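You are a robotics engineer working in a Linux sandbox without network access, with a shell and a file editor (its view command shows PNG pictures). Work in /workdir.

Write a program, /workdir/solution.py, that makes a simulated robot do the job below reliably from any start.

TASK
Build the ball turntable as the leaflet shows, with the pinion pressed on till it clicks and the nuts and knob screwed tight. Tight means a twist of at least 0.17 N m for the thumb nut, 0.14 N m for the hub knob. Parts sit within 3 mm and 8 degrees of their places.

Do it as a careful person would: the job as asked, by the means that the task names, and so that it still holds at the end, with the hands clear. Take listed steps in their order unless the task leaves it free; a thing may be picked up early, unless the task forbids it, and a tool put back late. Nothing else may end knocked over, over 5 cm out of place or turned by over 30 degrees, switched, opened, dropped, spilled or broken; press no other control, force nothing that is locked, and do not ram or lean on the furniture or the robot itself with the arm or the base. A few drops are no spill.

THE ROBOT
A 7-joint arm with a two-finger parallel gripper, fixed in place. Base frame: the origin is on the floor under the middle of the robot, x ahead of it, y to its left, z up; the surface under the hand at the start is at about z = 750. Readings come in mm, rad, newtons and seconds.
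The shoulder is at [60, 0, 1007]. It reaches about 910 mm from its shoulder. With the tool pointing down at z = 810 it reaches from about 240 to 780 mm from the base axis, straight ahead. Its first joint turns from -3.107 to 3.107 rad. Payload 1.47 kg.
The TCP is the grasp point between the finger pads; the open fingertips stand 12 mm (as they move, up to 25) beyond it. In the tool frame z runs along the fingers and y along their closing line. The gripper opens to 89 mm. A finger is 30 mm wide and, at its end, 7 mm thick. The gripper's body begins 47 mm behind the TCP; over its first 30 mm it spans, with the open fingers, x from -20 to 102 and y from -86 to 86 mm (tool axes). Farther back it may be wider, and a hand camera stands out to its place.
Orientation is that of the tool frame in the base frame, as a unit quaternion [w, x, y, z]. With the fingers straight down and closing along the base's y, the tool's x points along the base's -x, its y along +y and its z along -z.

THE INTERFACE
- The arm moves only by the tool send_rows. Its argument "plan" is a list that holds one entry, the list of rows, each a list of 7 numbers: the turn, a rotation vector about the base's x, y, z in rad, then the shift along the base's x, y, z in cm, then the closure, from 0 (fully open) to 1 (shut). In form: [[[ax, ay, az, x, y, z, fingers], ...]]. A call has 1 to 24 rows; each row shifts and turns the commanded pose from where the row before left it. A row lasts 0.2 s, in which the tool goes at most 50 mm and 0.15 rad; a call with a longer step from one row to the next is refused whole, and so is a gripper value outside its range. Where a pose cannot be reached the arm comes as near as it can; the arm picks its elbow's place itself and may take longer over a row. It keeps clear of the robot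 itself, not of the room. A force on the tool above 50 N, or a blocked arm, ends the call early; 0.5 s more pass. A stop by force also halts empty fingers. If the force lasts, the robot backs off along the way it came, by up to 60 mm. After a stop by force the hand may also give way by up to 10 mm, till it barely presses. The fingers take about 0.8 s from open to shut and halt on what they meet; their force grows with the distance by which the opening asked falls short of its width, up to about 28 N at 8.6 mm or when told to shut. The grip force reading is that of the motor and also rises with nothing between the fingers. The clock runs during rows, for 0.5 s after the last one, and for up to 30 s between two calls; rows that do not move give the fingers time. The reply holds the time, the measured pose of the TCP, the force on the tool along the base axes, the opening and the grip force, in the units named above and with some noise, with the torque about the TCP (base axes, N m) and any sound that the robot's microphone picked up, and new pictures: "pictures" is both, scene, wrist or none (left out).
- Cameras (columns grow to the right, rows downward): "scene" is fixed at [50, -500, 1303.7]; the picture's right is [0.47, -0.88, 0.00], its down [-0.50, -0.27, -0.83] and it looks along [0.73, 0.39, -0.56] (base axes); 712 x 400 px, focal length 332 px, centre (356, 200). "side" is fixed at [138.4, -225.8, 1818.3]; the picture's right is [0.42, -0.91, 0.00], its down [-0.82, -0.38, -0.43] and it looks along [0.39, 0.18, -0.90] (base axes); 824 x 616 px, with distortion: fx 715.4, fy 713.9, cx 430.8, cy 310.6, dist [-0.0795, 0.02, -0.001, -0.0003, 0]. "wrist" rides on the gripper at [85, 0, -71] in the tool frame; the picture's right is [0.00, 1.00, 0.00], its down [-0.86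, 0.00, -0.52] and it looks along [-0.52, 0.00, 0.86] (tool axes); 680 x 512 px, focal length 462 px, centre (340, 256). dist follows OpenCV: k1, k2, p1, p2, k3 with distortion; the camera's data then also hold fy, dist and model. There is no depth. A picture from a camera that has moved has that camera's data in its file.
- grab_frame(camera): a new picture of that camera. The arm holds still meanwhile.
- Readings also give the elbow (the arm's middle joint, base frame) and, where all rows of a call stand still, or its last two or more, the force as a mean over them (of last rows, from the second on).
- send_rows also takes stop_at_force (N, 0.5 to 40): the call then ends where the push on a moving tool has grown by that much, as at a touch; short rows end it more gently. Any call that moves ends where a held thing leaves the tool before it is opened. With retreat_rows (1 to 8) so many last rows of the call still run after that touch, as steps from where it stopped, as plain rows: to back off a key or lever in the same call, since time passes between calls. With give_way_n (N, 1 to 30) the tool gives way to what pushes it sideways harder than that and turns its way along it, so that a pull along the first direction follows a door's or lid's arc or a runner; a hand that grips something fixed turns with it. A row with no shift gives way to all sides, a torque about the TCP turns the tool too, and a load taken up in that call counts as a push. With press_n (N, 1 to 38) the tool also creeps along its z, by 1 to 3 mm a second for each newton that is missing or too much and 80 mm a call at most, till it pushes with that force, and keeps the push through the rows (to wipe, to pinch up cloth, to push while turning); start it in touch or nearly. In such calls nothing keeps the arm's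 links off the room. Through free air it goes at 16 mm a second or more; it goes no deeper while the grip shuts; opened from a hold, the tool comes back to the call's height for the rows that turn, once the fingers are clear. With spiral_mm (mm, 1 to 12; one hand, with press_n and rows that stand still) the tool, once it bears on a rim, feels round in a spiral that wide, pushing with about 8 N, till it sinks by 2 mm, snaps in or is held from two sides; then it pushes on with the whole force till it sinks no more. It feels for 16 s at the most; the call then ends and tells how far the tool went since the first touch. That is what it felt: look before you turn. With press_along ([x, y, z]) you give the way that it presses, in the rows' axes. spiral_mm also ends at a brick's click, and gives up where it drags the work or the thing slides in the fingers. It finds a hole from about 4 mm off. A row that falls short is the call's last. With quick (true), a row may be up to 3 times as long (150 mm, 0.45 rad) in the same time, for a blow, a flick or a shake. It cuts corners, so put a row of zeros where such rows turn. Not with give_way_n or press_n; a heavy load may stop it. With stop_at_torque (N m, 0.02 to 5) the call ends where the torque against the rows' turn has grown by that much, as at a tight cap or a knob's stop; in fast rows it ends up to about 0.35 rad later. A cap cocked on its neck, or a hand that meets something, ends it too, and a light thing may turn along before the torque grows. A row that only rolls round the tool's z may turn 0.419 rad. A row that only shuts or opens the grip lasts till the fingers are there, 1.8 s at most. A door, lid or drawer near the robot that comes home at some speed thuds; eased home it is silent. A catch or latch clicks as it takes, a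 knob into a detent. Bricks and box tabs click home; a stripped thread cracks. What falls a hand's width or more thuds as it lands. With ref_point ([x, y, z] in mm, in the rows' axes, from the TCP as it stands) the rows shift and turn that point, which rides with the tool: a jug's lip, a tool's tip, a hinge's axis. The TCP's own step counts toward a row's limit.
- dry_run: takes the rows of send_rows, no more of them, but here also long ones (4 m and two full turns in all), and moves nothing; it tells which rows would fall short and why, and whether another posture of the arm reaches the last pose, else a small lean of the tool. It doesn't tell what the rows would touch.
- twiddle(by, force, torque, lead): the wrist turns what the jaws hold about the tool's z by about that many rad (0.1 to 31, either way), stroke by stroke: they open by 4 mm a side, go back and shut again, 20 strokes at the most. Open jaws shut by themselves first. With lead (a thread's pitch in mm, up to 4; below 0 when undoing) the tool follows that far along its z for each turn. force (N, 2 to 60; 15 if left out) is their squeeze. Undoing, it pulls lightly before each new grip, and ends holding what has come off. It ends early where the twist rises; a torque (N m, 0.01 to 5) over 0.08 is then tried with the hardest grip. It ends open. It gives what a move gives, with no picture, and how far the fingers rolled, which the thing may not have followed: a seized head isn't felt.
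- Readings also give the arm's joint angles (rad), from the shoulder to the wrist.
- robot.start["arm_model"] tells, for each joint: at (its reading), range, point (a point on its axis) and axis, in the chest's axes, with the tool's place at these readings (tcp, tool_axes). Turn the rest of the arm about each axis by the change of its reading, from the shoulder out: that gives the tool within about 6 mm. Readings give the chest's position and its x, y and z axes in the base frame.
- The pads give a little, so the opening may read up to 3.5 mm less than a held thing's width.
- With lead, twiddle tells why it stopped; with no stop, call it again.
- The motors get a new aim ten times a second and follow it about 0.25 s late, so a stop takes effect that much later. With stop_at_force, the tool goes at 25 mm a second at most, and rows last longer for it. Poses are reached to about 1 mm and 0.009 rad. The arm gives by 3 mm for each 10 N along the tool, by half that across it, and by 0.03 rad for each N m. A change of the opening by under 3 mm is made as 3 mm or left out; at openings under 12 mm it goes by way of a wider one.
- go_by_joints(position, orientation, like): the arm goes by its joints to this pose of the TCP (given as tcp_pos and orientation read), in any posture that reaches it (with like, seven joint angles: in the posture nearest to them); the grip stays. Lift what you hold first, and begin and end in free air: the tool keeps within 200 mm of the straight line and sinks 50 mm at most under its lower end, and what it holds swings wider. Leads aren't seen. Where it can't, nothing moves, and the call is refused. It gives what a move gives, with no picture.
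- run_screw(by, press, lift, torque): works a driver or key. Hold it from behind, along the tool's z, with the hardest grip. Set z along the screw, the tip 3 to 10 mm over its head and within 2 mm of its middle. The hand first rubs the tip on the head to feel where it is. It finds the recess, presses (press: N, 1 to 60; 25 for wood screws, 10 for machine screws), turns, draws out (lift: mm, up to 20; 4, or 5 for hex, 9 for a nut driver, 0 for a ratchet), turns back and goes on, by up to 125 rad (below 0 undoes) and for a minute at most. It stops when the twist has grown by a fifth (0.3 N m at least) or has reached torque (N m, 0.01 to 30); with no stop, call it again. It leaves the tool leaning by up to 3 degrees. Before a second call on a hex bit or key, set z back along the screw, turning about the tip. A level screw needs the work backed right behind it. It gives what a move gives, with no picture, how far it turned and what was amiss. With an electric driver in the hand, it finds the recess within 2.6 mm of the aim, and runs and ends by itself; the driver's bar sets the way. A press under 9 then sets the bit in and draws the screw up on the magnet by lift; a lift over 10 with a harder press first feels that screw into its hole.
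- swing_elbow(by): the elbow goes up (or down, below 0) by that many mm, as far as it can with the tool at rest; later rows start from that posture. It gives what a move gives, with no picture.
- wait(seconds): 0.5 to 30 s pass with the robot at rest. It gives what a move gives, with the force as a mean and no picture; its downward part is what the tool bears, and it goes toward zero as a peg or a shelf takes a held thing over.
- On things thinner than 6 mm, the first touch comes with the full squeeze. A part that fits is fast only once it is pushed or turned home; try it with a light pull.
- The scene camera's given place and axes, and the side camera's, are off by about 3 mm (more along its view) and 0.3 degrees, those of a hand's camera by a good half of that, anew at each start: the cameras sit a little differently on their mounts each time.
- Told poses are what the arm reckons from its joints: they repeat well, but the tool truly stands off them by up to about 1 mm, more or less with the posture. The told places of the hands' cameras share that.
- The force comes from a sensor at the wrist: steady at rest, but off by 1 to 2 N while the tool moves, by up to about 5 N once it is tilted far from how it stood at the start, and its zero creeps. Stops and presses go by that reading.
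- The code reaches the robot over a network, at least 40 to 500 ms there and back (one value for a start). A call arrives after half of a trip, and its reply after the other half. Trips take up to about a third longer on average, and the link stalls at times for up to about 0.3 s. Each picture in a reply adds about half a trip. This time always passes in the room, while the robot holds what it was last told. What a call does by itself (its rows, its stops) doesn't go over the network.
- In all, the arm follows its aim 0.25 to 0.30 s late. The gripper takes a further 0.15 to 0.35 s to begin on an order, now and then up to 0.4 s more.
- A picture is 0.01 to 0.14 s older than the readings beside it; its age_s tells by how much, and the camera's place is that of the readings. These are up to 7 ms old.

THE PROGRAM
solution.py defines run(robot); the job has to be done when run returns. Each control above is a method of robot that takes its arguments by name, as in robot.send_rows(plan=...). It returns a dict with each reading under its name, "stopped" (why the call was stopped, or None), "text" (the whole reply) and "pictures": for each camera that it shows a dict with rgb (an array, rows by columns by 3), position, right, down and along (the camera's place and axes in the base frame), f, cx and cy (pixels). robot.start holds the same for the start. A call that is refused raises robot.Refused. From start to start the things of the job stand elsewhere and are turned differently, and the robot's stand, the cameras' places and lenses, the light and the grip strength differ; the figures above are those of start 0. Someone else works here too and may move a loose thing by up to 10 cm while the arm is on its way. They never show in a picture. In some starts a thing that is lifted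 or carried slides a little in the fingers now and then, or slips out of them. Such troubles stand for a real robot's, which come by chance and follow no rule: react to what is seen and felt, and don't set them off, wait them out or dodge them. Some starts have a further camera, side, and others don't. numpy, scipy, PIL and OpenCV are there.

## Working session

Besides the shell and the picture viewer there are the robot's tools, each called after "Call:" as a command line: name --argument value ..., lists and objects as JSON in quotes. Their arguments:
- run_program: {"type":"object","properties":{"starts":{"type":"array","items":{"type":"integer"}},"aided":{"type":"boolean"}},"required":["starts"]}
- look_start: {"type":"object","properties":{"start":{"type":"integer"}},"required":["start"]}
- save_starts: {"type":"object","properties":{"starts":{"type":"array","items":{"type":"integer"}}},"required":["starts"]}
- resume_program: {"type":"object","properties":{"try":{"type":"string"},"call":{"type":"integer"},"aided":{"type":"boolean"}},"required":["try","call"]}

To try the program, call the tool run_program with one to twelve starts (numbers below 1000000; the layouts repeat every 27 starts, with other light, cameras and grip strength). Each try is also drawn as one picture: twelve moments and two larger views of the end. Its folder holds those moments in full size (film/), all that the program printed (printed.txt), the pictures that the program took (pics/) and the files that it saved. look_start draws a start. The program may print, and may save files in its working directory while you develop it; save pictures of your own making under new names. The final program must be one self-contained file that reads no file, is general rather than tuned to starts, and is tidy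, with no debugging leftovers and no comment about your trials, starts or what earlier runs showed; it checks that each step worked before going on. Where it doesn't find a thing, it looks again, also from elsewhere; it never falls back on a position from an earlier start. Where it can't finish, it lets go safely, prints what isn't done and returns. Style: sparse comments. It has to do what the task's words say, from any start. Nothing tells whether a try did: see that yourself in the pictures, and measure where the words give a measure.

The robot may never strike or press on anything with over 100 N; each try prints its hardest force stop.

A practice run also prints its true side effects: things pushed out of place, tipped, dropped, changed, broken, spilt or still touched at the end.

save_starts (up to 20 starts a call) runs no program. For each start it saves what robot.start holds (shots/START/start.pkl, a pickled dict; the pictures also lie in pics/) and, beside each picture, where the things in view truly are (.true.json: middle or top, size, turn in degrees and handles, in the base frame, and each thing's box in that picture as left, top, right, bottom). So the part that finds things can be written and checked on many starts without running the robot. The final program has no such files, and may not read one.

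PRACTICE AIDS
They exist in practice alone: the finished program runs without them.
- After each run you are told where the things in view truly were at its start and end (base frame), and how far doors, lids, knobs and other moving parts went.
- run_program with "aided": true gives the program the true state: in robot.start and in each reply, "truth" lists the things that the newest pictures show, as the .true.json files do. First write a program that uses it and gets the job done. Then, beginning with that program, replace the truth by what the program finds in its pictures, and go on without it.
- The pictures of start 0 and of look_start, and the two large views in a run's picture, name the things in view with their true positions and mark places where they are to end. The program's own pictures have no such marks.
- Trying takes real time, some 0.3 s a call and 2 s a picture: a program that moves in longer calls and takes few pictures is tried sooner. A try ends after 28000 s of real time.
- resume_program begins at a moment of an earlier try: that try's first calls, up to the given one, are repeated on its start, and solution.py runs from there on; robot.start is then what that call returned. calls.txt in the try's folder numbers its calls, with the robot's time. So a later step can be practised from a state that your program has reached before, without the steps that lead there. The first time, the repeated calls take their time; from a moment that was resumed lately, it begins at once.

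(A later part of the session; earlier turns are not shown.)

```bash
cd /workdir && cat src/g_find.py src/h_plan.py
```

```text
# ------------------------------------------------------------ finding the parts

WORKSPACE = (230, 860), (-580, 620)
# In the base's frame: the mat, and the corners of the leaflet, the bin and the wall's foot.
MAT_CORNERS = vec(-122, -358), vec(147, 320)
LEAFLET = [(x, y, z - 18) for y in (-270, 280) for x, z in ((155, 0), (300, 255), (330, 0))]
PLATE_BOX = list(itertools.product((-58, 58), (-102, 89), (-12, 8)))
BIN = list(itertools.product((-135, 185), (-640, -428), (-18, 64)))
WALL = list(itertools.product((-400, 420), (-850, -650), (-18,)))


def hiders(things, kind, pose):
    return [(t.kind.shape, t.pose) for t in things
            if norm((t.pose.p - pose.p)[:2]) < t.kind.radius + kind.radius + 60]


def overlap(a, b):
    small, large = sorted((a, b), key=lambda thing: thing.kind.radius)
    points = small.pose(small.kind.cloud[::5])
    return max(large.kind.shape.contains(large.pose.inv()(points + dz * UP), 1).mean()
               for dz in (-20, -10, 0, 10)) > 0.12


def showing(views, point):
    return [view for view in views if view.shows(view.project(point[None]))[0]]


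def colour_share(kind, pose, views, others):
    """How much of the part's upper side has its colour, against what is usual."""
    points = kind.cloud[::1 + len(kind.cloud) // 400]
    points = pose(points[~kind.shape.hides(points, 1e4 * pose.R[2], 0.2)])
    shares = [0.0]
    for view in views:
        seen = view.shows(view.project(points))
        for shape, where in others:
            seen &= ~shape.hides(where.inv()(points), where.inv()(view.eye), 0)
        if seen.mean() > 0.3:
            shares.append(sample(view.coloured(kind.colour), view.project(points[seen])).mean())
    return min(max(shares) / kind.share, 1.0)


def turnings(kind, pose, step, about):
    """The pose at all those turns about the vertical that show other edges."""
    repeats, reach = kind.repeats, kind.radius
    if pose.tilt > 0.6 and pose.tilt < PI - 0.3:
        repeats, reach = 1 + kind.flips, max(kind.radius, kind.height / 2)
    count = int(np.ceil(2 * PI * reach / repeats / step / 1.5)) if repeats else 1
    return [pose.turned(about_z(2 * PI * k / count / max(repeats, 1)), about)
            for k in range(count)]


def tooth_turns(kind, pose):
    steps = np.arange(4) * PI / 2 / kind.repeats if kind.shape.toothless else [0]
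    return [pose @ upright((0, 0, 0), a) for a in steps]


def judged(kind, pose, views, others):
    edges = scan(kind.shape, [pose], views, others=others)[1]
    return Thing(kind, pose, edges * colour_share(kind, pose, views, others) ** 2)


def refine(kind, pose, views, others):
    """The thing as it fits best near this pose: resting level, unless it is plainly tilted."""
    def fitted(start, slack, handicap):
        sigma = (3, 3, 2, slack, slack, 0.1)
        pose = fit(kind.shape, start, views, sigma, others, reaches=(5, 4, 3, 2, 1.5, 1.5)).pose
        thing = judged(kind, pose, views, others)
        thing.merit -= handicap
        return thing

    rest = min(kind.tilts + (PI,) * kind.flips, key=lambda tilt: abs(tilt - pose.tilt))
    top = UP * kind.shape.points[:, 2].mean() if rest == 0 and kind is not BALL else kind.middle
    level = pose.turned(turn(unit(np.cross(UP, pose.R[:, 2])) * (rest - pose.tilt)), top)
    found = [fitted(level, 0.004, 0)]
    if kind is BALL or kind is TUBE and rest != PI / 2:
        return found[0]
    found.append(fitted(pose if abs(rest - pose.tilt) > 0.03 else found[0].pose, 0.1, 0.015))
    if 0.05 < found[-1].merit < 0.45 and rest in (0, PI) and kind.radius < 40:
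        poses = [p.turned(turn(tilt * about_z(a)[0]), top) for p in tooth_turns(kind, level)
                 for tilt in (0.2, 0.4) for a in np.arange(8) * PI / 4]
        tilted, _ = scan(kind.shape, poses, views[-1:], grid(4, 1), others)
        found.append(fitted(tilted, 0.1, 0.03))
    return max(found, key=lambda thing: thing.merit)


def locate(kind, poses, views, others):
    """The thing near one of these poses: found in the first view, then by its depth in all."""
    pose, _ = scan(kind.shape, poses, views[:1], grid(12, 0.75), others)
    if len(views) > 1:
        depths = np.arange(-7, 7.1)[:, None] * unit(views[0].eye - pose(kind.middle))
        shifts = np.vstack([grid(3.5, 0.7) + depth for depth in depths])
        pose, _ = scan(kind.shape, tooth_turns(kind, pose), views, shifts, others)
    thing = refine(kind, pose, views, others)
    if kind is MOTOR:
        thing.pose = facing(thing.pose, views)
    if kind in (NUT, KNOB) and thing.pose.tilt > 2.4:  # only its collar tells that it's inverted
        collar = scan(kind.shape.under, [thing.pose], views, grid(0.7, 0.35))[1]
        thing.merit *= np.clip(collar / 0.13, 0, 2)
    return thing


def facing(motor, views):
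    """The motor's pose turned so that its connector is where the pictures show one."""
    def evidence(pose, view):
        shown = len(view.visible(CONNECTOR, pose, body)[0]) / len(CONNECTOR.points)
        return scan(CONNECTOR, [pose], [view], grid(1, 0.5), body)[1] - 0.25 * shown

    body = [(Shape().box((-21, -21, 0), (21, 21, 23)), motor)]
    poses = [motor @ upright((0, 0, 0), k * PI / 2) for k in range(4)]
    return max(poses, key=lambda pose: sum(evidence(pose, view) for view in views))


def glimpses(kind, tilt, view, ignored):
    """Rough poses on the mat's level, with merits, from a top-down warp of the picture."""
    step = np.clip(kind.radius / 12, 1.5 if kind.repeats else 1, 3)
    blurred = kind.shape.toothless
    rest, shape = kind.resting(0 if blurred else tilt), blurred or kind.shape
    points, tangents = shape.seen_from(1e4 * rest.R[2])
    shown = ~shape.hides(points, 1e4 * rest.R[2], -0.25)
    level = np.percentile(rest(points[shown])[:, 2], 55, method="nearest")
    shown &= abs(rest(points)[:, 2] - level) < 8

    corners = view.on_plane(view.size * [(0, 0), (0, 1), (1, 0), (1, 1)], MAT + level)
    xs, ys = (np.arange(max(corners[:, k].min(), low), min(corners[:, k].max(), high), step)
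              for k, (low, high) in enumerate(WORKSPACE))
    uv = view.project(np.stack(np.meshgrid(xs, ys, MAT + level), -1)[:, :, 0])
    usable = cv2.erode(view.free, np.ones((5, 5), np.uint8), borderValue=0)
    for hull in ignored:
        view.blank(usable, hull)
    usable = np.float32(sample(usable, uv))
    blur = (step - 0.95) * view.f / (view.eye[2] - MAT)
    field = edge_field(sample(cv2.GaussianBlur(view.rgb, (0, 0), blur), uv)) * usable[..., None]
    tint = usable * sample(view.coloured(kind.colour), uv)
    tint = cv2.GaussianBlur(tint, (0, 0), 0.4 * min(kind.radius, 30) / step)

    poses = [rest] if blurred else turnings(kind, rest, step, kind.middle)
    half, merits = int(max(kind.radius, kind.height) / step) + 2, []
    for pose in poses:
        kernel = np.zeros((2, 2 * half + 1, 2 * half + 1), np.float32)
        col, row = np.int32(np.round(pose(points[shown])[:, :2] / step + half)).T
        expected = -doubled(unit((tangents[shown] @ pose.R.T)[:, :2])) / shown.sum()
        for k in (0, 1):
            np.add.at(kernel[k], (row, col), expected[:, k])
        merits.append(sum(cv2.filter2D(field[..., k], -1, kernel[k], borderType=cv2.BORDER_CONSTANT)
                          for k in (0, 1)))
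    merit = np.max(merits, axis=0) * np.minimum(tint / kind.share, 1)
    merit *= np.hypot(*np.meshgrid(xs - SHOULDER[0], ys)) < 840
    peaks = (merit > 0.12) & (merit == cv2.dilate(merit, np.ones((9, 9), np.uint8)))
    for row, col in zip(*np.nonzero(peaks)):
        pose = kind.resting(tilt) if blurred else poses[np.argmax([m[row, col] for m in merits])]
        spot = vec(xs[col], ys[row], MAT + level)
        yield merit[row, col], Pose(pose.p + spot - level * UP, pose.R), spot, view


def candidates(kind, views, floor, known=(), ignored=(), most=7, tipped=False):
    """Things of this kind that the views may show, the likeliest first."""
    found = []
    for tilt in kind.tilts if tipped or kind is TUBE else (0,):
        rough, spots = [g for view in views for g in glimpses(kind, tilt, view, ignored)], []
        for merit, pose, spot, view in sorted(rough, key=lambda glimpse: -glimpse[0]):
            if len(spots) == most or any(norm(spot - s) < 0.5 * kind.radius + 9 for s in spots):
                continue
            spots.append(spot)
            ray = (view.eye - spot) / (view.eye - spot)[2]
            pose = Pose(pose.p + (floor(spot) - MAT) * ray, pose.R)
            others = hiders(known, kind, pose)
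            poses, reach = tooth_turns(kind, pose), 3
            if tilt and kind.shape.toothless:
                poses, reach = turnings(kind, pose, 1.5, kind.middle), 10
            pose, _ = scan(kind.shape, poses, [view], grid(reach, 1), others)
            seen = [v for v in showing(views, spot) if v is not view] + [view]
            if len(seen) > 1:
                pose, _ = scan(kind.shape, [pose], seen, np.arange(-7.5, 14, 1.5)[:, None] * ray,
                               others)
            thing = refine(kind, pose, seen, others)
            if kind.shape.toothless and not tilt:  # teeth blur from afar
                thing.merit = max(thing.merit, merit - 0.42)
            sunk = floor(thing.pose.p) - thing.pose(kind.cloud)[:, 2].min()
            thing.merit *= 1 - np.clip((sunk - 8) / 6, 0, 0.7) * (kind is not BASE)
            found.append(thing)
    return sorted(found, key=lambda thing: -thing.merit)


# ------------------------------------------------------------------- planning

KEEP_OUT = np.vstack([
    [(155 + 0.57 * z, y, z - 18) for z in range(0, 260, 10) for y in range(-270, 280, 10)],
    [(x, -635, z) for x in range(-400, 420, 15) for z in range(-18, 600, 15)],
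    Shape().box(np.min(BIN, axis=0), np.max(BIN, axis=0)).surface(7)])
FLIP = turn((PI, 0, 0))


def hand_boxes(gap):
    """The half of the hand with y > 0, as boxes in the tool frame."""
    y, tip = gap / 2, fingertip(gap)
    return [((-16, y, tip - 20), (16, y + 7, tip)), ((-16, y, tip - 42), (16, y + 14, tip - 17)),
            ((-19, y + 4, -80), (19, y + 34, tip - 42)), ((-22, 0, -80), (102, 50, -47)),
            ((-50, 0, -300), (110, 60, -77))]


def clearance(tool, boxes, cloud):
    P = tool.inv()(cloud)
    P[:, 1] = abs(P[:, 1])
    P = P[(abs(P[:, 0] - 20) < 130) & (P[:, 1] < 130)]
    gaps = [norm(np.maximum(np.maximum(low - P, P - high), 0)).min(initial=30)
            for low, high in boxes]
    return min(gaps)


@functools.lru_cache
def hand_corners(gap):
    """The points of the hand that come nearest to the table; the body's have a margin."""
    tips = [(x, side * (gap / 2 + y), fingertip(gap) - back) for side in (-1, 1) for y in (0, 7, 14)
            for x, back in ((-15, 3), (-12, 0), (0, 0), (12, 0), (15, 3))]
    return np.array(tips + [(x, side * high[1], high[2] + 4) for low, high in hand_boxes(gap)[2:]
                            for x in (low[0] - 4, high[0] + 4) for side in (-1, 1)])


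def spins(count):
    return [upright((0, 0, 0), a) for a in np.arange(count) * 2 * PI / count]


def right_way_up(kind, pose):
    """The poses that look the same as this one and are fit to start from."""
    flipped = pose @ Pose(2 * kind.middle, FLIP)
    return [p for p in (pose, flipped) if p.tilt < 2.2] if kind.flips else [pose]


def grasps(kind, tilt, goal):
    """Tool poses in the part's frame, each with a cost, to take it from one tilt to another."""
    tip = fingertip(kind.width)
    if 0 < goal < PI and abs(tilt - goal) < 0.4:
        for side in (-PI / 2, PI / 2):
            for lean in (0, -0.4, 0.4):
                R = DOWN @ turn((0, side + lean, 0))
                yield Pose(UP * np.mean(kind.grip) - R @ (0, 0, tip - 0.2 * kind.width), R), 0
            R = DOWN @ turn((0, side, 0)) @ about_z(PI / 2)
            yield Pose(kind.middle - R @ (0, 0, fingertip(kind.height) - 0.2 * kind.width), R), 3
        return
    end = Pose(UP * sum(kind.grip), FLIP) if tilt > 2.4 else Pose()
    leans = (0.5, 0.57, 0.65, 0.8, 0.95, 1.1) if abs(tilt - goal) > 1.1 else (0, 0.2, 0.4, 0.6)
    for lean, shift, offset, height in itertools.product(
            sorted({*leans, *np.negative(leans)}), (0, -6, 6, -9, 9), kind.offsets,
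            np.arange(kind.grip[0], kind.grip[1] - 3.4, 2.4)):
        R = DOWN @ turn((0, lean, 0))
        tool = end @ Pose(vec(offset, 0, height) - R @ (shift, 0, tip), R)
        if tool([(-15, 0, tip), (15, 0, tip)])[:, 2].min() >= kind.ledge:
            yield tool, 40 * abs(lean) + 0.4 * abs(shift) + 0.8 * (height - kind.grip[0])


def posture_cost(tool):
    """Infinite where the arm can't go; else least with the fingers down and room to spare."""
    lean, spare = np.arccos(np.clip(-tool.R[2, 2], -1, 1)), spare_reach(raised(tool, 30))
    if lean > 1.25 or spare < 0 or norm(tool((0, 0, -247))[:2]) < 265:
        return np.inf
    roll, bend, wrist = wrist_joints(tool)
    bent = np.sin(bend) * np.cos(roll)
    if bent < 0.1 or abs(wrist) > 2.8:
        return np.inf
    inward = -tool.R[:2, 2] @ unit((tool.p - SHOULDER)[:2])
    return (10 * (lean + max(inward, 0)) + 30 * max(0.35 - bent, 0) + 0.2 * max(15 - spare, 0)
            + max(abs(wrist) - 1.8, 0))


def room_cost(room):
    return np.inf if room < 1.5 else 30 / room - 1


def angle_between(a, b):
    return np.arccos(np.clip((np.sum(a.R * b.R) - 1) / 2, -1, 1))


class Trouble(Exception):
    """A step went wrong and has to be tried afresh."""


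class Seat:
    """Where a part belongs on another; it enters from so high and may drop the last bit."""

    def __init__(self, kind, on=None, at=(0, 0), z=0, entry=0, turns=24, drops=(0,), pitch=0,
                 tilt=0):
        self.kind, self.on, self.at, self.entry = kind, on, vec(*at, z), entry
        self.turns, self.drops, self.pitch, self.tilt = turns, drops, pitch, tilt
        self.thing, self.tried = None, False

    def target(self):
        under = self.on.thing.pose if self.on else Pose()
        return upright(under.p, under.yaw) @ Pose(self.at)

    def ways(self, hold):
        """The poses, in the target's frame, in which a part so held may come to rest."""
        if not self.tilt:
            return spins(self.turns)
        roll = upright((0, 0, 0), -np.arctan2(hold.R[2, 1], hold.R[2, 0]))
        return [spin @ self.kind.resting(self.tilt) @ roll for spin in spins(self.turns)]

    def holds(self, thing):
        target = self.target()
        miss = thing.pose.p - target.p
        turned = wrap(thing.pose.yaw - target.yaw, 2 * PI / self.turns) if self.turns < 24 else 0
        return (norm(miss[:2]) < 2.5 and abs(miss[2]) < 2.9 and abs(turned) < 0.09
                and thing.pose.tilt < 0.09)


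def leaflet():
    """The seats, in the order of the leaflet's steps."""
    base = Seat(BASE)
    motor = Seat(MOTOR, base, CRADLE, 0, 8, turns=1)
    platter = Seat(PLATTER, base, AXLE, 72, 26, turns=3)
    stands = [Seat(STAND, platter, at, 5.7, 4) for at in BOSSES]
    return [base, Seat(BEARING, base, AXLE, 28, 70, drops=(0, 4, 8, 12)), motor,
            Seat(DOUBLE_GEAR, base, (0, 0), 27.3, 24), Seat(PINION, motor, (0, 0), 27, 10.5),
            Seat(BIG_GEAR, base, AXLE, 35, 63),
            *[Seat(TUBE, base, at, 0, 56, drops=(0, 4, 8, 12, 20, 30, 40)) for at in STUDS],
            Seat(BRIDGE, base, (0, 0), 46, 10, turns=2, drops=(1, 3)),
            *[Seat(NUT, base, at, 51, 6, pitch=1.0) for at in STUDS], platter,
            Seat(KNOB, platter, (0, 0), 20, 7, pitch=1.25), *stands,
            *[Seat(BALL, stand, (0, 0), 27.9, 3) for stand in stands]]


class Bench:
    """What is known of the things on the table, and where that leaves room for the hand."""

    def __init__(self):
        self.seats = leaflet()
        self.things, self.shunned = [], []
        self.held = self.hold = None

    @property
    def base(self):
        return self.seats[0].thing

    def others(self, thing=None):
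        return [t for t in self.things if t is not thing and t is not self.held]

    def loose(self, kind):
        return [t for t in self.things if t.kind is kind and not t.placed]

    def wanted(self, kind):
        return sum(seat.kind is kind and not seat.thing for seat in self.seats)

    def cloud(self, near, radius=220, without=None):
        parts = [t.pose(t.kind.cloud) for t in self.others(without)]
        cloud = np.vstack(parts + [self.base.pose(KEEP_OUT)])
        return cloud[norm(cloud[:, :2] - near[:2]) < radius]

    def floor(self, points, margin=0.0):
        xy = self.base.pose.inv()(points)[..., :2]
        on = [np.all((xy + margin > low) & (xy - margin < high), axis=-1)
              for low, high in ((PLATE_BOX[0][:2], PLATE_BOX[-1][:2]), MAT_CORNERS)]
        return np.select(on, [PLATE, MAT], TABLE)

    def grounded(self, tool, gap):
        points = tool(hand_corners(gap))
        return (points[:, 2] - self.floor(points, 3)).min() < 1.2

    def route(self, start, goal, gaps):
        """Up, across and down, no higher than the things on the way call for."""
        boxes = [box for gap in gaps for box in hand_boxes(gap)]
        if self.held:
            P = self.hold(self.held.kind.cloud)
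            boxes.append(((P[:, 0].min(), 0, P[:, 2].min()),
                          (P[:, 0].max(), abs(P[:, 1]).max(), P[:, 2].max())))
        cloud = self.cloud((start.p + goal.p) / 2, norm(goal.p - start.p) / 2 + 220)[::2]
        lowest = max(start.p[2], goal.p[2])
        for z in np.arange(lowest, max(lowest + 1, 1100), 15):
            ends = [within_reach(raised(pose, z - pose.p[2])) for pose in (start, goal)]
            if all(clearance(pose, boxes, cloud) > 14 for pose in between(*ends, 20)):
                break
        return [*ends, goal]

    def overlook(self, point, near, pitch=0.5, distance=170):
        """A tool pose, turned much like near, with the camera on the point; at 0.5 from above."""
        cloud, best = self.cloud(point)[::2], (np.inf, None)
        for spin, lean, extra in itertools.product(spins(12), (0.5, 0.25, 0), (0, 50, 100)):
            R = spin.R @ DOWN @ turn((0, lean, 0))
            tool = Pose(point - R @ LENS((0, -0.1 * distance, distance + extra)), R)
            cost = (posture_cost(tool) + 40 * abs(lean - pitch) + 0.06 * extra
                    + 2 * angle_between(tool, near))
            if cost < best[0] and clearance(tool, hand_boxes(OPEN), cloud) > 15:
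                best = (cost, tool)
        if not best[1]:
            raise Trouble("it is out of reach")
        return best[1]

    def placing(self, seat, hold, cloud, slack=0.0):
        """The cheapest way to bring a part so held to its seat: cost, its pose there, drop."""
        span, target, best = seat.kind.span(hold), seat.target(), (np.inf, None, 0)
        boxes = hand_boxes(span) + hand_boxes(span + 7)[:3]
        liked = -2 if seat.on else azimuth(target.p) - PI / 2
        for drop, way in itertools.product(seat.drops, seat.ways(hold)):
            tool = raised(target @ way, drop) @ hold.inv()
            cost = posture_cost(tool) + drop + 0.7 * abs(wrap(yaw_and_lean(tool)[0] - liked))
            if (cost < best[0] and spare_reach(raised(tool, seat.entry + 10 - drop)) > 0
                    and not self.grounded(tool, span)):
                cost += room_cost(clearance(tool, boxes, cloud) + slack)
                best = min(best, (cost, way, drop), key=lambda option: option[0])
        return best

    def grasp_options(self, thing, seat, near):
        kind = thing.kind
        shunned = [tool for tool in self.shunned if norm(tool.p - thing.middle) < 70]
        for pose in right_way_up(kind, thing.pose):
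            sides = spins(kind.sides or 24)
            if 0.7 < pose.tilt < 2.4:
                level = np.arctan2(pose.R[2, 1], pose.R[2, 0])
                sides = [upright((0, 0, 0), level + side + roll)
                         for side in (0, PI) for roll in (0, -0.25, 0.25, -0.5, 0.5)]
            for index, (grasp, cost) in enumerate(grasps(kind, pose.tilt, seat.tilt)):
                if seat.pitch and grasp.R[2, 2] > -0.999:
                    continue
                for side in sides:
                    tool = pose @ side @ grasp
                    extra = posture_cost(tool) + 1.5 * angle_between(tool, near) + sum(
                        15 * max(0, 1 - angle_between(tool, other)) for other in shunned)
                    yield cost + extra, index, pose, tool

    def plan_grasp(self, thing, seat, near):
        """How to take the thing so that it can go to the seat: its pose, the tool's, the opening."""
        kind, best, placings = thing.kind, (np.inf,), {}
        cloud, around = (self.cloud(p, without=thing) for p in (thing.pose.p, seat.target().p))
        for cost, index, pose, tool in sorted(self.grasp_options(thing, seat, near),
                                              key=lambda option: option[0]):
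            if cost >= best[0]:
                break
            hold = tool.inv() @ pose
            span = kind.span(hold)
            if self.grounded(tool, span) or self.grounded(tool, span + 18):
                continue
            room, opening = min(
                (room_cost(clearance(tool, hand_boxes(gap) + hand_boxes(span)[:2], cloud)) + extra,
                 gap) for gap, extra in ((span + 18, 0), (span + 9, 3)))
            if cost + room < best[0]:
                key = index if seat.turns == 24 else id(tool)
                if key not in placings:
                    placings[key] = self.placing(seat, hold, around)[0]
                if cost + room + placings[key] < best[0]:
                    best = (cost + room + placings[key], pose, tool, opening)
        return best[1:]

    def spare_seat(self, thing, tilt=0):
        """A free place on the bare table to set a part down, far enough out to lean the hand."""
        def merit(spot):
            room = norm((self.cloud(spot, without=thing) - spot)[:, :2]).min(initial=200)
            return (min(room, thing.kind.radius + 90) - 0.02 * norm(spot - thing.pose.p)
                    + 0.2 * min(norm(spot[:2]), 500))

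        spot = max((self.base.pose((x, y, 0)) for x in (-175, -205) for y in range(-350, 380, 30)),
                   key=merit)
        return Seat(thing.kind, None, spot[:2], TABLE, 8, drops=(0, 2, 4, 6, 8), tilt=tilt)

    def plan(self, thing, seat, near):
        """The thing's next stop and the grasp for it; it turns by a quarter at the most each time."""
        kind = thing.kind
        tilt = min(pose.tilt for pose in right_way_up(kind, thing.pose))
        stops = [seat] if tilt < 1.1 or kind is TUBE else []
        rests = kind.tilts[:2] if tilt < 2.4 else (kind.tilts[1], PI)
        for stop in stops + [self.spare_seat(thing, rest) for rest in rests]:
            grasp = self.plan_grasp(thing, stop, near)
            if grasp:
                return stop, *grasp
        raise Trouble("there is no way to take it")
```

```bash
cd /workdir && cat src/i_hand.py
```

```text
# -------------------------------------------------------------------- the job

class Fitter(Bench):
    def __init__(self, robot):
        super().__init__()
        self.arm = Arm(robot)
        self.lens = LENS
        self.doubts = []
        self.surveys = self.searches = 0

    # Looking

    def look(self, *goals):
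        return View(self.arm.move(*goals, rest=2, picture=True), self.lens)

    def go(self, goal, gap=None):
        """Goes there over whatever is in the way and takes a picture."""
        arm, step = self.arm, 22 if self.held else 48
        for again in (False, True):
            if again or arm.awry and not self.held:
                arm.straighten()
            up, *rest = self.route(arm.aim, goal, [arm.gap] + [gap] * (gap is not None))
            rows = arm.rows_to(up, step)
            if gap is not None:
                arm.open_to(gap)
            rows += [row for pose in rest for row in arm.rows_to(pose, step)]
            reply = arm.send(rows + arm.still(2), picture=True)
            self.check_grip()
            if reply["stopped"]:
                break
            if norm(arm.pose.p - goal.p) < 4 and angle_between(arm.pose, goal) < 0.05:
                return View(reply, self.lens)
        raise Trouble("the arm didn't get there")

    def views_of(self, point):
        """A picture from over the point and then, if asked for, a slanting one from elsewhere."""
        yield self.go(self.overlook(point, self.arm.aim), OPEN)
        yield self.go(self.overlook(point, Pose(R=about_z(2)) @ self.arm.aim, 0), OPEN)

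    def survey(self):
        """Pictures of the whole table, each time from other places."""
        arm, (dx, dy) = self.arm, ((0, 0), (-60, 50), (40, -50))[self.surveys % 3]
        poses = [camera_at(vec(520 + dx, 0.65 * y + 60 + dy, 1180), (550, y, TABLE))
                 for y in (420, 210, 0, -210, -400)]
        self.surveys += 1
        if self.base:
            return [self.go(pose, OPEN) for pose in poses[::1 if arm.aim.p[1] > 0 else -1]]
        arm.grip(OPEN)
        arm.by_joints(poses[0])
        views = [self.look(pose) for pose in poses]
        self.lens = lens_from_fingers(views)
        for view in views:
            view.calibrate(self.lens)
        return views

    def find_base(self):
        views = self.survey()
        for base in candidates(BASE, views, lambda p: PLATE, most=4)[:3]:
            view = self.look(hand(base.pose.p + 200 * UP, -PI / 2),
                             hand(base.pose.p + (0, 20, 140), -PI / 2))
            pose, _ = scan(BASE.shape, [base.pose], [view], grid(5, 0.7))
            found = fit(BASE.shape, pose, [view], (3, 3, 2, 0.003, 0.003, 0.02))
            if found.support > 0.6:
                base.pose, base.placed = found.pose, True
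                self.things, self.seats[0].thing = [base], base
                return self.list_parts(views)
        raise Trouble("it is nowhere to be seen")

    def list_parts(self, views, on_base=False):
        """Takes the likeliest things in the views for the parts that are still to go on."""
        placed = [t for t in self.things if t.placed]
        ignored = [self.base.pose(hull)
                   for hull in [LEAFLET, BIN, WALL] + [PLATE_BOX] * (not on_base)]
        found = [t for t in self.things if not t.placed]
        for thing in found:
            thing.merit = min(thing.merit, 0.35)
        for kind in {seat.kind: 0 for seat in self.seats if not seat.thing}:
            for thing in candidates(kind, views, self.floor, placed, ignored,
                                    tipped=self.surveys > 1):
                if thing.merit > 0.13:
                    thing.merit *= 0.5 ** sum(k is kind and norm(p - thing.middle) < 12
                                              for k, p in self.doubts)
                    found.append(thing)
        self.things = placed
        for thing in sorted(found, key=lambda t: -t.merit):
            if (len(self.loose(thing.kind)) < self.wanted(thing.kind)
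                    and not any(overlap(thing, other) for other in self.things[1:])):
                self.things.append(thing)

    def close_survey(self):
        views = []
        for k, (y, x) in enumerate(itertools.product((-330, -170, -10, 150, 310), (-170, 80))):
            point = self.base.pose((x, y, 0))
            try:
                views.append(self.go(self.overlook(point, hand(point, 2.0 * k), 0.5, 290), OPEN))
            except Trouble:
                continue
        return views

    def choose(self, kind):
        """The likeliest loose part of this kind; if one is missing, it is looked for first."""
        if len(self.loose(kind)) < self.wanted(kind):
            self.searches += 1
            self.list_parts(self.survey())
            if self.searches % 3 == 0 or not self.loose(kind):
                self.list_parts(self.close_survey(), on_base=True)
        if not self.loose(kind):
            raise Trouble("it is nowhere to be seen")
        return max(self.loose(kind), key=lambda thing: thing.merit)

    def hiding(self, thing, view):
        held = [(self.held.kind.shape, view.tool @ self.hold)] if self.held else []
        return hiders(self.others(thing), thing.kind, thing.pose) + held

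    def measure(self, thing, views):
        """Brings a loose thing's pose up to date; tells whether the last view still shows it.

        A thing that can tip over is tried in each of the ways that it may rest.
        """
        kind, others = thing.kind, self.hiding(thing, views[-1])
        best = locate(kind, tooth_turns(kind, thing.pose), views, others)
        bar = best.merit + (0.02 if len(views) > 1 else 0.08)
        for rest in map(kind.resting, kind.tilts if len(kind.tilts) > 1 else ()):
            spot = views[0].on_plane(views[0].project(thing.middle),
                                     self.floor(thing.middle) + rest(kind.middle)[2])
            rest.p += spot - rest(kind.middle)
            other = locate(kind, turnings(kind, rest, 1.2, kind.middle), views, others)
            if other.merit > bar:
                best, bar = other, other.merit
        if min(best.merit, scan(kind.shape, [best.pose], views[-1:], others=others)[1]) < 0.2:
            return False
        thing.pose = best.pose
        return True

    def follow(self, thing, view):
        """Fits a thing that hardly moves to a new picture, which has its own small errors."""
        found = fit(thing.kind.shape, thing.pose, [view], (0.8, 0.8, 0.4, 0.002, 0.002,
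                    0.002 if thing is self.base else 0.02), self.hiding(thing, view))
        if found.count > 40 and found.support > 0.4:
            thing.pose = found.pose
        return found

    def measure_hold(self, view):
        """Where the part is in the hand; it may have slid between the fingers."""
        shape, tool = self.held.kind.shape, view.tool
        down = unit(-UP + tool.R[:, 1] * tool.R[2, 1])
        (_, same), (slid, merit) = (
            scan(shape, [tool @ self.hold], [view], np.arange(*span, 0.4)[:, None] * down)
            for span in ((-1.2, 1.3), (-6, 14)))
        prior = tool.inv() @ slid if merit > same + 0.06 else self.hold
        found = fit(shape, prior, [view], (1, 0.3, 0.6, 0.005, 0.02, 0.05), in_hand=True)
        if found.support > 0.35:
            self.hold = found.pose
        return found

    def at_seat(self, seat, views):
        """The part as the views show it at its seat, or hung up above it."""
        kind, target = seat.kind, seat.target()
        others = hiders([t for t in self.things if t.placed], kind, target)
        shifts = np.vstack([grid(1.6, 0.8) + z * UP for z in np.arange(-1, seat.entry + 6)])
        pose, _ = scan(kind.shape, turnings(kind, target, 0.8, UP), views, shifts, others)
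        thing = refine(kind, pose, views, others)
        if kind is MOTOR:
            thing.pose = facing(thing.pose, views)
        return thing

    def find_at(self, seat, *views):
        """Looks from two places whether a part is at the seat, and notes it."""
        middle = seat.target()(seat.kind.middle)
        for view in self.views_of(middle):
            views += (view,)
            if len(views) > 1:
                thing = self.at_seat(seat, views[-2:])
                if thing.merit > 0.25 and (seat.pitch or seat.holds(thing)):
                    break
        self.things = [t for t in self.things if t.placed or norm((t.middle - middle)[:2]) > 8]
        if thing.merit > 0.25:
            self.things.append(thing)
            return thing

    # Handling

    def check_grip(self):
        arm = self.arm
        if self.held and "left the tool" in arm.stopped:
            arm.send(arm.still(4))
        if self.held and arm.gap < self.held.kind.shut + 1.5:
            self.things.remove(self.held)
            self.held = None
            raise Trouble("it slipped out of the fingers")

    def sight(self, thing):
        for view in self.views_of(thing.middle):
            if self.measure(thing, [view]):
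                return view
        raise Trouble("it isn't where it was seen")

    def approach(self, thing, seat):
        """Measures the thing and brings the hand before it; gives its next stop and the grasp."""
        arm, views = self.arm, [self.sight(thing)]
        while len(views) < 6:
            stop, thing.pose, tool, opening = self.plan(thing, seat, arm.aim)
            depth = fingertip(opening) - tool.inv()(thing.pose(thing.kind.cloud))[:, 2].min()
            ready = backed(tool, depth + 12)
            if norm(ready.p - arm.aim.p) < 12 and angle_between(ready, arm.aim) < 0.2:
                arm.open_to(opening)
                arm.move(ready)
                return stop, tool
            views.append(self.go(ready, opening))
            if not self.measure(thing, views):
                break
        raise Trouble("it isn't where it was seen")

    def take(self, thing, tool):
        arm, kind, ready, opening = self.arm, thing.kind, self.arm.aim, self.arm.gap
        self.shunned.append(tool)
        arm.move(backed(tool, 10), tool, step=10, stop_at_force=6)
        why = "the hand met something"
        if not arm.stopped:
            arm.grip(kind.shut)
            why = "the fingers missed it"
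            planned, reached = tool.inv() @ thing.pose, arm.pose.inv() @ thing.pose
            span = kind.span(planned)
            if (kind.shut + 1.5 if kind.shut else span - 4) < arm.gap < span + 4:
                self.hold = Pose((reached.p[0], planned.p[1], reached.p[2]), planned.R)
                arm.move(raised(arm.aim, 10), step=5, stop_at_force=15)
                why = "it is stuck"
                if "force" not in arm.stopped:
                    self.held = thing
                    view = self.look(raised(arm.aim, 15))
                    self.check_grip()
                    return self.measure_hold(view)
            arm.grip(opening)
        arm.move(ready, step=10)
        raise Trouble(why)

    def pick(self, thing, seat):
        """Takes the thing; gives the seat, or the stop on the way there, that it is held for."""
        try:
            stop, tool = self.approach(thing, seat)
            self.take(thing, tool)
            return stop
        except Trouble:
            if thing in self.things:
                self.things.remove(thing)
                self.doubts.append((thing.kind, thing.middle))
            raise

    def line_up(self, seat):
        """Brings the part just over its seat; gives its height there and the drop."""
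        _, way, drop = self.placing(seat, self.hold, self.cloud(seat.target().p), 1.3)
        if not way:
            raise Trouble("there is no room for the hand")
        view = self.go(raised(seat.target() @ way, seat.entry + 10) @ self.hold.inv())
        self.measure_hold(view)
        if seat.on:
            self.follow(seat.on.thing, view)
        tool = seat.target() @ way @ self.hold.inv()
        self.arm.settle(raised(tool, seat.entry + 2.5), 0.35 if seat.on else 2)
        self.check_grip()
        return self.arm.pose.p[2] - tool.p[2], drop

    def height_over(self, seat):
        view = self.look()
        self.check_grip()
        self.measure_hold(view)
        return (view.tool(self.hold.p) - seat.target().p)[2]

    def let_go(self):
        thing, self.held = self.held, None
        thing.pose = self.arm.pose @ self.hold
        self.arm.grip(thing.kind.span(self.hold) + 9)

    def back_off(self):
        self.arm.move(backed(self.arm.aim, 12), step=4)
        return self.look(within_reach(backed(self.arm.aim, 28)))

    def slide_on(self, seat):
        arm = self.arm
        for _ in range(3):
            height, drop = self.line_up(seat)
            for _ in range(2):
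                touched = arm.lower(height - drop + 1, 3, 5)
                height = self.height_over(seat)
                if touched and height > drop + 1.5:
                    arm.press(8, 6, spiral_mm=3)
                    height = self.height_over(seat)
                if height < drop + 1.5:
                    break
            if height < max(drop + 2.5, seat.entry - 15):
                return self.let_go()
            arm.move(raised(arm.aim, seat.entry + 6 - height), step=5)
        raise Trouble("it doesn't go on")

    def lay_on(self, seat):
        height, drop = self.line_up(seat)
        self.arm.lower(height - drop + 1, 1.5, 3)
        self.check_grip()
        self.let_go()

    def start_thread(self, seat):
        height, _ = self.line_up(seat)
        if not self.arm.lower(height + 8, 1, 4) or self.height_over(seat) > seat.entry + 2.5:
            raise Trouble("it doesn't meet its thread")
        self.held.pose, self.held = self.arm.pose @ self.hold, None
        self.arm.twiddle(by=6, lead=seat.pitch, force=20, torque=TIGHT)

    def free_yaw(self, thing, point, gap):
        """The hand straight down at the point, turned so that it has the most room."""
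        cloud = self.cloud(point, without=thing)
        return min((hand(point, yaw) for yaw in np.arange(12) * PI / 6), key=lambda tool: (
            posture_cost(tool) + room_cost(clearance(tool, hand_boxes(gap), cloud))
            + 3 * max(abs(wrist_joints(tool)[2]) - 1, 0) + angle_between(tool, self.arm.aim)))

    def tighten(self, thing, seat):
        """Turns the part down, with the pads over its whole rim, till the twist is reached."""
        arm, kind = self.arm, thing.kind
        for _ in range(5):
            z = max(thing.pose.p[2], seat.target().p[2]) + kind.grip[0] + fingertip(kind.width)
            tool = self.free_yaw(thing, vec(*thing.pose.p[:2], z), kind.width + 12)
            self.go(raised(tool, kind.height + 8), kind.width + 12)
            arm.move(tool, step=5, stop_at_force=5)
            if arm.pose.p[2] > z + 3:
                break
            if "torque asked for" in arm.twiddle(by=31, lead=seat.pitch, force=20, torque=TIGHT):
                return
            found = self.at_seat(seat, [self.look()])
            if found.merit > 0.25:
                thing.pose = found.pose
        self.back_off()
        raise Trouble("it doesn't get tight")

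    def press_home(self, thing):
        """Pushes on the part's top with shut fingers till it clicks."""
        arm, top = self.arm, thing.pose.p + UP * (thing.kind.height + fingertip(0))
        tool = self.free_yaw(thing, top - 2 * UP, 0)
        for force in (22, 30, 38):
            if "snap" in arm.heard:
                return
            self.go(raised(tool, 18), 0)
            arm.settle(raised(tool, 8), 0.8)
            if arm.lower(11, 1, 4):
                arm.press(force, 12)
            arm.move(raised(tool, 18), step=5)
        if "snap" not in arm.heard:
            print("No click was heard from the pinion, though it was pressed hard.")

    def bring(self, thing, seat):
        for _ in range(4):
            stop = self.pick(thing, seat)
            if stop is seat:
                seat.tried, self.arm.heard = True, ""
                place = self.lay_on if seat.kind is BALL else self.slide_on
                return self.start_thread(seat) if seat.pitch else place(seat)
            self.lay_on(stop)
            self.back_off()
        raise Trouble("it can't be taken the right way up")

    def fit_part(self, seat):
        thing = self.find_at(seat) if seat.tried else None
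        if not thing or not (seat.pitch or seat.holds(thing)):
            self.bring(thing or self.choose(seat.kind), seat)
            thing = self.find_at(seat, self.back_off())
        if thing and seat.pitch:
            self.tighten(thing, seat)
            thing = self.find_at(seat, self.back_off())
        if not thing or not seat.holds(thing):
            raise Trouble("it doesn't sit right")
        if seat.kind is PINION:
            self.press_home(thing)
        thing.placed, seat.thing = True, thing

    def complete(self, seat):
        """Fills the seat; on a second call, checks that it still is filled."""
        if seat.thing:
            seat.thing.placed, seat.thing = False, None
        self.searches, self.shunned = 0, []
        for _ in range(12):
            try:
                return self.find_base() if seat.kind is BASE else self.fit_part(seat)
            except Trouble as trouble:
                why = f"{seat.kind.name}: {trouble}"
                print(why)
                self.free_hand()
        raise Trouble(why)

    def free_hand(self):
        try:
            if self.held:
                self.lay_on(self.spare_seat(self.held))
                self.back_off()
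        except Trouble:
            if self.held:
                self.arm.lower(self.arm.pose.p[2] - TABLE, 5, 4)
                self.let_go()
                self.back_off()


def run(robot):
    fitter = Fitter(robot)
    try:
        for seat in fitter.seats + [s for s in fitter.seats if s.kind is BALL]:
            fitter.complete(seat)
        print("The turntable is built.")
    except (Trouble, robot.Refused) as why:
        fitter.free_hand()
        left = ", ".join(seat.kind.name for seat in fitter.seats if not seat.thing)
        print(f"Stopped at {why}. Not done: {left}.")
    fitter.arm.move(within_reach(raised(fitter.arm.aim, max(1030 - fitter.arm.aim.p[2], 0))))
```

```bash
cd /workdir && cat ed.py rp.py tr.sh mkres.py && cat t5.py && cat devtail.py
```

```text
def sub(path,a,b,cnt=1):
    path='/workdir/src/'+path
    s=open(path).read(); assert a in s,(path,a); open(path,'w').write(s.replace(a,b,cnt))
def cut(path,a,b,new):
    path='/workdir/src/'+path
    s=open(path).read(); i=s.index(a); j=s.index(b,i) if b else len(s); open(path,'w').write(s[:i]+new+s[j:])
import sys,pickle; sys.path.insert(0,'/workdir')
import sol
from sol import *
import dv
from devrun import readlog
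from montage import mont
np.set_printoptions(suppress=True,linewidth=200,precision=2)
KINDS={k.name:k for k in vars(sol).values() if isinstance(k,Kind)}
def P(po): return f'{po.p.round(1)} t{np.degrees(rotvec(leaning(po.R[:,2]*np.sign(po.R[2,2]+1e-9))))[:2].round(1)} y{np.degrees(po.yaw if po.R[2,2]>0 else Pose(R=po.R@DOWN).yaw):.1f}'+(' INV' if po.R[2,2]<-.1 else '')
class Run:
    def __init__(s,run,start):
        s.dir=f'/workdir/runs/{run}_start{start}'
        s.raw={d['n']:d for d in pickle.load(open(s.dir+'/log.pkl','rb'))}
        s.states=pickle.load(open(s.dir+'/states.pkl','rb'))
        s.lens=Pose(*s.states[-1]['lens'])
    def view(s,n):
        d=s.raw[n]; w=d['pictures']['wrist']
        if 'png' in w: w['rgb']=cv2.imdecode(w.pop('png'),1)[:,:,::-1].copy()
        return dv.mkview(d,s.lens)
    def bench(s,n,what=None):
        """state last recorded at or before call n (not a trouble state)"""
        st=[x for x in s.states if x['n']<=n and not x['what'].startswith('trouble') and (what is None or x['what']==what)][-1]
        b=Fitter.__new__(Fitter); Bench.__init__(b); b.lens=s.lens; b.doubts=[]
        for name,p,R,placed,merit in st['things']:
            t=Thing(KINDS[name],Pose(p,R),merit); t.placed=placed; b.things.append(t)
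        for seat in b.seats:
            c=[t for t in b.things if t.placed and t.kind is seat.kind and not any(x.thing is t for x in b.seats)]
            if c and (not seat.on or seat.on.thing):
                t=min(c,key=lambda t:norm(t.pose.p-seat.target().p)) if seat.on else c[0]
                if not seat.on or norm(t.pose.p-seat.target().p)<10: seat.thing=t
        if st['held'] is not None: b.held=b.things[st['held']]; b.hold=Pose(*st['hold'])
        return b
def crop(v,p,half=30,size=300,items=(),text=''):
    uv=v.project(np.array(p,float)[None])[0]; s=v.f/((p-v.eye)@v.camera.R[:,2]); h=half*s; k=size/2/h
    M=np.array([[k,0,size/2-k*uv[0]],[0,k,size/2-k*uv[1]]])
    im=cv2.warpAffine(v.raw[:,:,::-1].copy(),M,(size,size),flags=cv2.INTER_CUBIC)
    for j,(sh,po) in enumerate(items):
        Pn,_=v.visible(sh,po)
        for u in v.project(po(Pn))@M[:,:2].T+M[:,2]: cv2.circle(im,(int(u[0]*16),int(u[1]*16)),14,[(255,0,255),(0,255,0),(255,255,0)][j%3],-1,cv2.LINE_AA,4)
    cv2.putText(im,text,(3,14),0,.45,(0,0,255),1)
    return im
def nearest(b,kind,p): return min([t for t in b.things if t.kind is kind],key=lambda t:norm(t.middle[:2]-p[:2]))
# usage: tr.sh run start [before] [after] [nth]
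f=runs/$1_start$2/log.txt
n=$(grep -n TROUBLE $f | sed -n "${5:-1}p" | cut -d: -f1)
a=$((n-${3:-8})); [ $a -lt 1 ] && a=1
echo "--- start $2"; sed -n "${a},$((n+${4:-0}))p" $f | cut -c1-${W:-200}
# usage: mkres.py RUN START CALL  -> x_res.py, which takes up the state known at that call
from rp import *
import base64
r=Run(sys.argv[1],sys.argv[2]); b=r.bench(int(sys.argv[3]))
st=dict(lens=(b.lens.p,b.lens.R),things=[(t.kind.name,t.pose.p,t.pose.R,t.placed,t.merit) for t in b.things if t is not b.held],seats=[[t for t in b.things if t is not b.held].index(s.thing) if s.thing else None for s in b.seats])
print(st['seats'],b.held)
open('x_res.py','w').write('''
import base64
ST=pickle.loads(base64.b64decode(%r))
_init=Fitter.__init__; _complete=Fitter.complete
def init(s,robot):
    _init(s,robot); s.lens=Pose(*ST['lens']); s.surveys=1
    K={k.name:k for k in globals().values() if isinstance(k,Kind)}
    for name,p,R,placed,merit in ST['things']:
        t=Thing(K[name],Pose(p,R),merit); t.placed=placed; s.things.append(t)
    for seat,i in zip(s.seats,ST['seats']):
        if i is not None: seat.thing=s.things[i]; seat.tried=True; seat.skip=True
def complete(s,seat):
    if getattr(seat,'skip',False): seat.skip=False; return
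    return _complete(s,seat)
Fitter.__init__=init; Fitter.complete=complete
''' % base64.b64encode(pickle.dumps(st)))
import sys
from rp import *
import glob,json,collections
from multiprocessing import Pool
NAMES={'pancake stepper':'motor','ball bearing':'bearing','bridge plate':'bridge','round platter':'platter','practice ball':'ball'}
def truth(s):
    T={}
    for f in glob.glob(f'shots/{s%27}/pics/*.true.json'):
        d=json.load(open(f)); d=d if isinstance(d,list) else d.get('things',d)
        for t in d:
            p=t.get('centre') or t.get('middle'); T[(t['name'],tuple(np.round(p[:2],-0)))]=(NAMES.get(t['name'],t['name']),np.array(p))
    return list(T.values())
def one(d):
    s=int(d.split('start')[1]); r=Run(d[5:8],s); ns=sorted(r.raw)[:5]; vs=[r.view(n) for n in ns]
    st=[x for x in r.states if x['things']][0]; b=r.bench(st['n']); b.things=b.things[:1]; b.surveys=int(sys.argv[1])
    w=b.wanted; b.wanted=lambda k:w(k)+2
    b.list_parts(vs); T=truth(s); out=[]
    for k in list(KINDS.values())[1:]:
        L=b.loose(k)
        if k in (PINION,KNOB): tr=L[:1]
        else: tr=[t for t in L if any(n==k.name and norm(p-t.middle)<12 for n,p in T)]
        out.append((k.name,s,[t.merit for t in tr]+[0]*(w(k)-len(tr)),[(t.merit,b.base.pose.inv()(t.middle)[:2].round(),round(t.pose.tilt,1)) for t in L if t not in tr]))
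    return out
if __name__=='__main__':
    D=sum((sorted(glob.glob(f'runs/{p}_start*')) for p in sys.argv[2:]),[])
    R=sum(Pool(2).map(one,D),[]); pickle.dump(R,open('t5.pkl','wb'))
    for k in list(KINDS)[1:]:
        tr=sorted((round(float(m),2),s) for n,s,T,F in R if n==k for m in T); fa=sorted(((round(float(f[0]),2),s,f[1].tolist(),float(f[2])) for n,s,T,F in R if n==k for f in F),reverse=True)
        print(k,'TRUE',*tr[:5],'med',tr[len(tr)//2][0],'FALSE',len(fa),*fa[:4])


# ======== DEV TAIL ========
import sys,pickle,time,traceback
np.set_printoptions(suppress=True,linewidth=200,precision=1)
def log(*a): open('log.txt','a').write(' '.join(str(x) for x in a)+'\n')
def P(po): return f'{po.p} t{np.degrees(rotvec(leaning(po.R[:,2]*np.sign(po.R[2,2]+1e-9))))[:2]} y{np.degrees(po.yaw if po.R[2,2]>0 else Pose(R=po.R@DOWN).yaw):.1f}'+(' INV' if po.R[2,2]<-.1 else '')
class Rec:
    def __init__(s,robot): s.r=robot; s.start=robot.start; s.Refused=robot.Refused; s.n=0; s.log=[]
    def __getattr__(s,name):
        f=getattr(s.r,name)
        def g(**k):
            s.n+=1; rep=f(**k); s.last=rep
            o=' '.join(f'{a[:7]}={b}' for a,b in k.items() if a not in('plan','position','orientation','like','press_along','pictures'))
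            ex=' '.join(f'{a}={rep[a]}' for a in ('heard','fingers rolled','the tool went since the first touch') if a in rep)
            st=str(rep['stopped'] or '').replace('the force on the tool changed by as much as was asked','force').split('; the commanded')[0].replace('stopped in ','')
            log(f"  #{s.n}",name.replace('send_rows',''),len(k['plan'][0]) if 'plan' in k else '',o,'pic' if 'pictures' in k else '',f"t={rep['time']:.0f}",np.array(rep['tcp_pos']),'F',np.array(rep['ft_force']),'gap',rep['finger_gap'],'STOP '+st[:170] if st else '',ex)
            if rep.get('pictures') and 'wrist' in rep['pictures']:
                d={a:b for a,b in rep.items() if a!='pictures'}
                w=dict(rep['pictures']['wrist']); w['png']=cv2.imencode('.png',w.pop('rgb')[:,:,::-1])[1]
                d['pictures']={'wrist':w}; d['n']=s.n; s.log.append(d)
            return rep
        return g
CALLS=[]
def pk(t): return (t.kind.name,t.pose.p,t.pose.R,t.placed,t.merit)
def state(b,what): CALLS.append(dict(n=b.arm.robot.n,what=what,lens=(b.lens.p,b.lens.R),things=[pk(t) for t in b.things],held=b.things.index(b.held) if b.held else None,hold=(b.hold.p,b.hold.R) if b.held else None))
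def wrapm(name,after=None,before=None):
    f=getattr(Fitter,name)
    def g(s,*a,**k):
        if before: before(s,*a,**k)
        t0=time.process_time()
        try: r=f(s,*a,**k)
        except Trouble as e:
            if not getattr(e,'seen',0): e.seen=1; log('TROUBLE in',name,e); state(s,'trouble '+name)
            raise
        if after: after(s,r,*a,**k)
        state(s,name); return r
    setattr(Fitter,name,g)
LAST=[None]; _locate=locate
def locate(*a):
    LAST.append(_locate(*a)); return LAST[-1]
wrapm('measure',lambda s,r,t,*a:log('    meas' if r else '    MISS',t.kind.name,P(LAST[0].pose if not r else t.pose),f'tilt {t.pose.tilt:.2f} m',*[f'{x.merit:.2f}' for x in LAST]),lambda *a:LAST.clear())
wrapm('follow',lambda s,r,t,*a:log('    follow',t.kind.name,P(r.pose),f'sup {r.support:.2f} n {r.count}'))
wrapm('measure_hold',lambda s,r,v:log('    hold',r.pose.p,f'sup {r.support:.2f} n {r.count}','world',P(v.tool@r.pose)))
wrapm('at_seat',lambda s,r,seat,v:log('    at_seat',r.kind.name,r.pose.p-seat.target().p,P(r.pose),f'm {r.merit:.2f}'))
wrapm('list_parts',lambda s,r,*a,**k:log('LIST','; '.join(f"{t.kind.name[-6:]} {t.middle.round().astype(int)} t{np.degrees(t.pose.tilt):.0f} m{t.merit:.2f}" for t in s.things if not t.placed)))
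wrapm('line_up',lambda s,r,seat:log(f'    lined up, height {r[0]:.1f} drop',r[1],'tool',P(s.arm.pose)))
wrapm('height_over',lambda s,r,seat:log(f'    height {r:.1f}'))
wrapm('plan_grasp',lambda s,r,t,seat,*a:log('    plan',P(r[1]),r[2],'' if seat.on else f'spare {seat.at} {seat.tilt:.2f}') if r else log('    NO PLAN'))
wrapm('complete',lambda s,r,seat:log('DONE',seat.kind.name,f't={s.arm.reply["time"]:.0f} cpu={time.process_time():.0f}'),lambda s,seat:log('==',seat.kind.name))
for nm in ('approach','take','pick','go','slide_on','start_thread','tighten','lay_on','find_at','choose','bring','fit_part','check_grip'): wrapm(nm)
_run=run
def run(robot):
    robot=Rec(robot)
    try: _run(robot)
    except Exception: log(traceback.format_exc()); print('CRASH',traceback.format_exc()[-600:])
    pickle.dump(robot.log,open('log.pkl','wb')); pickle.dump(CALLS,open('states.pkl','wb'))
```

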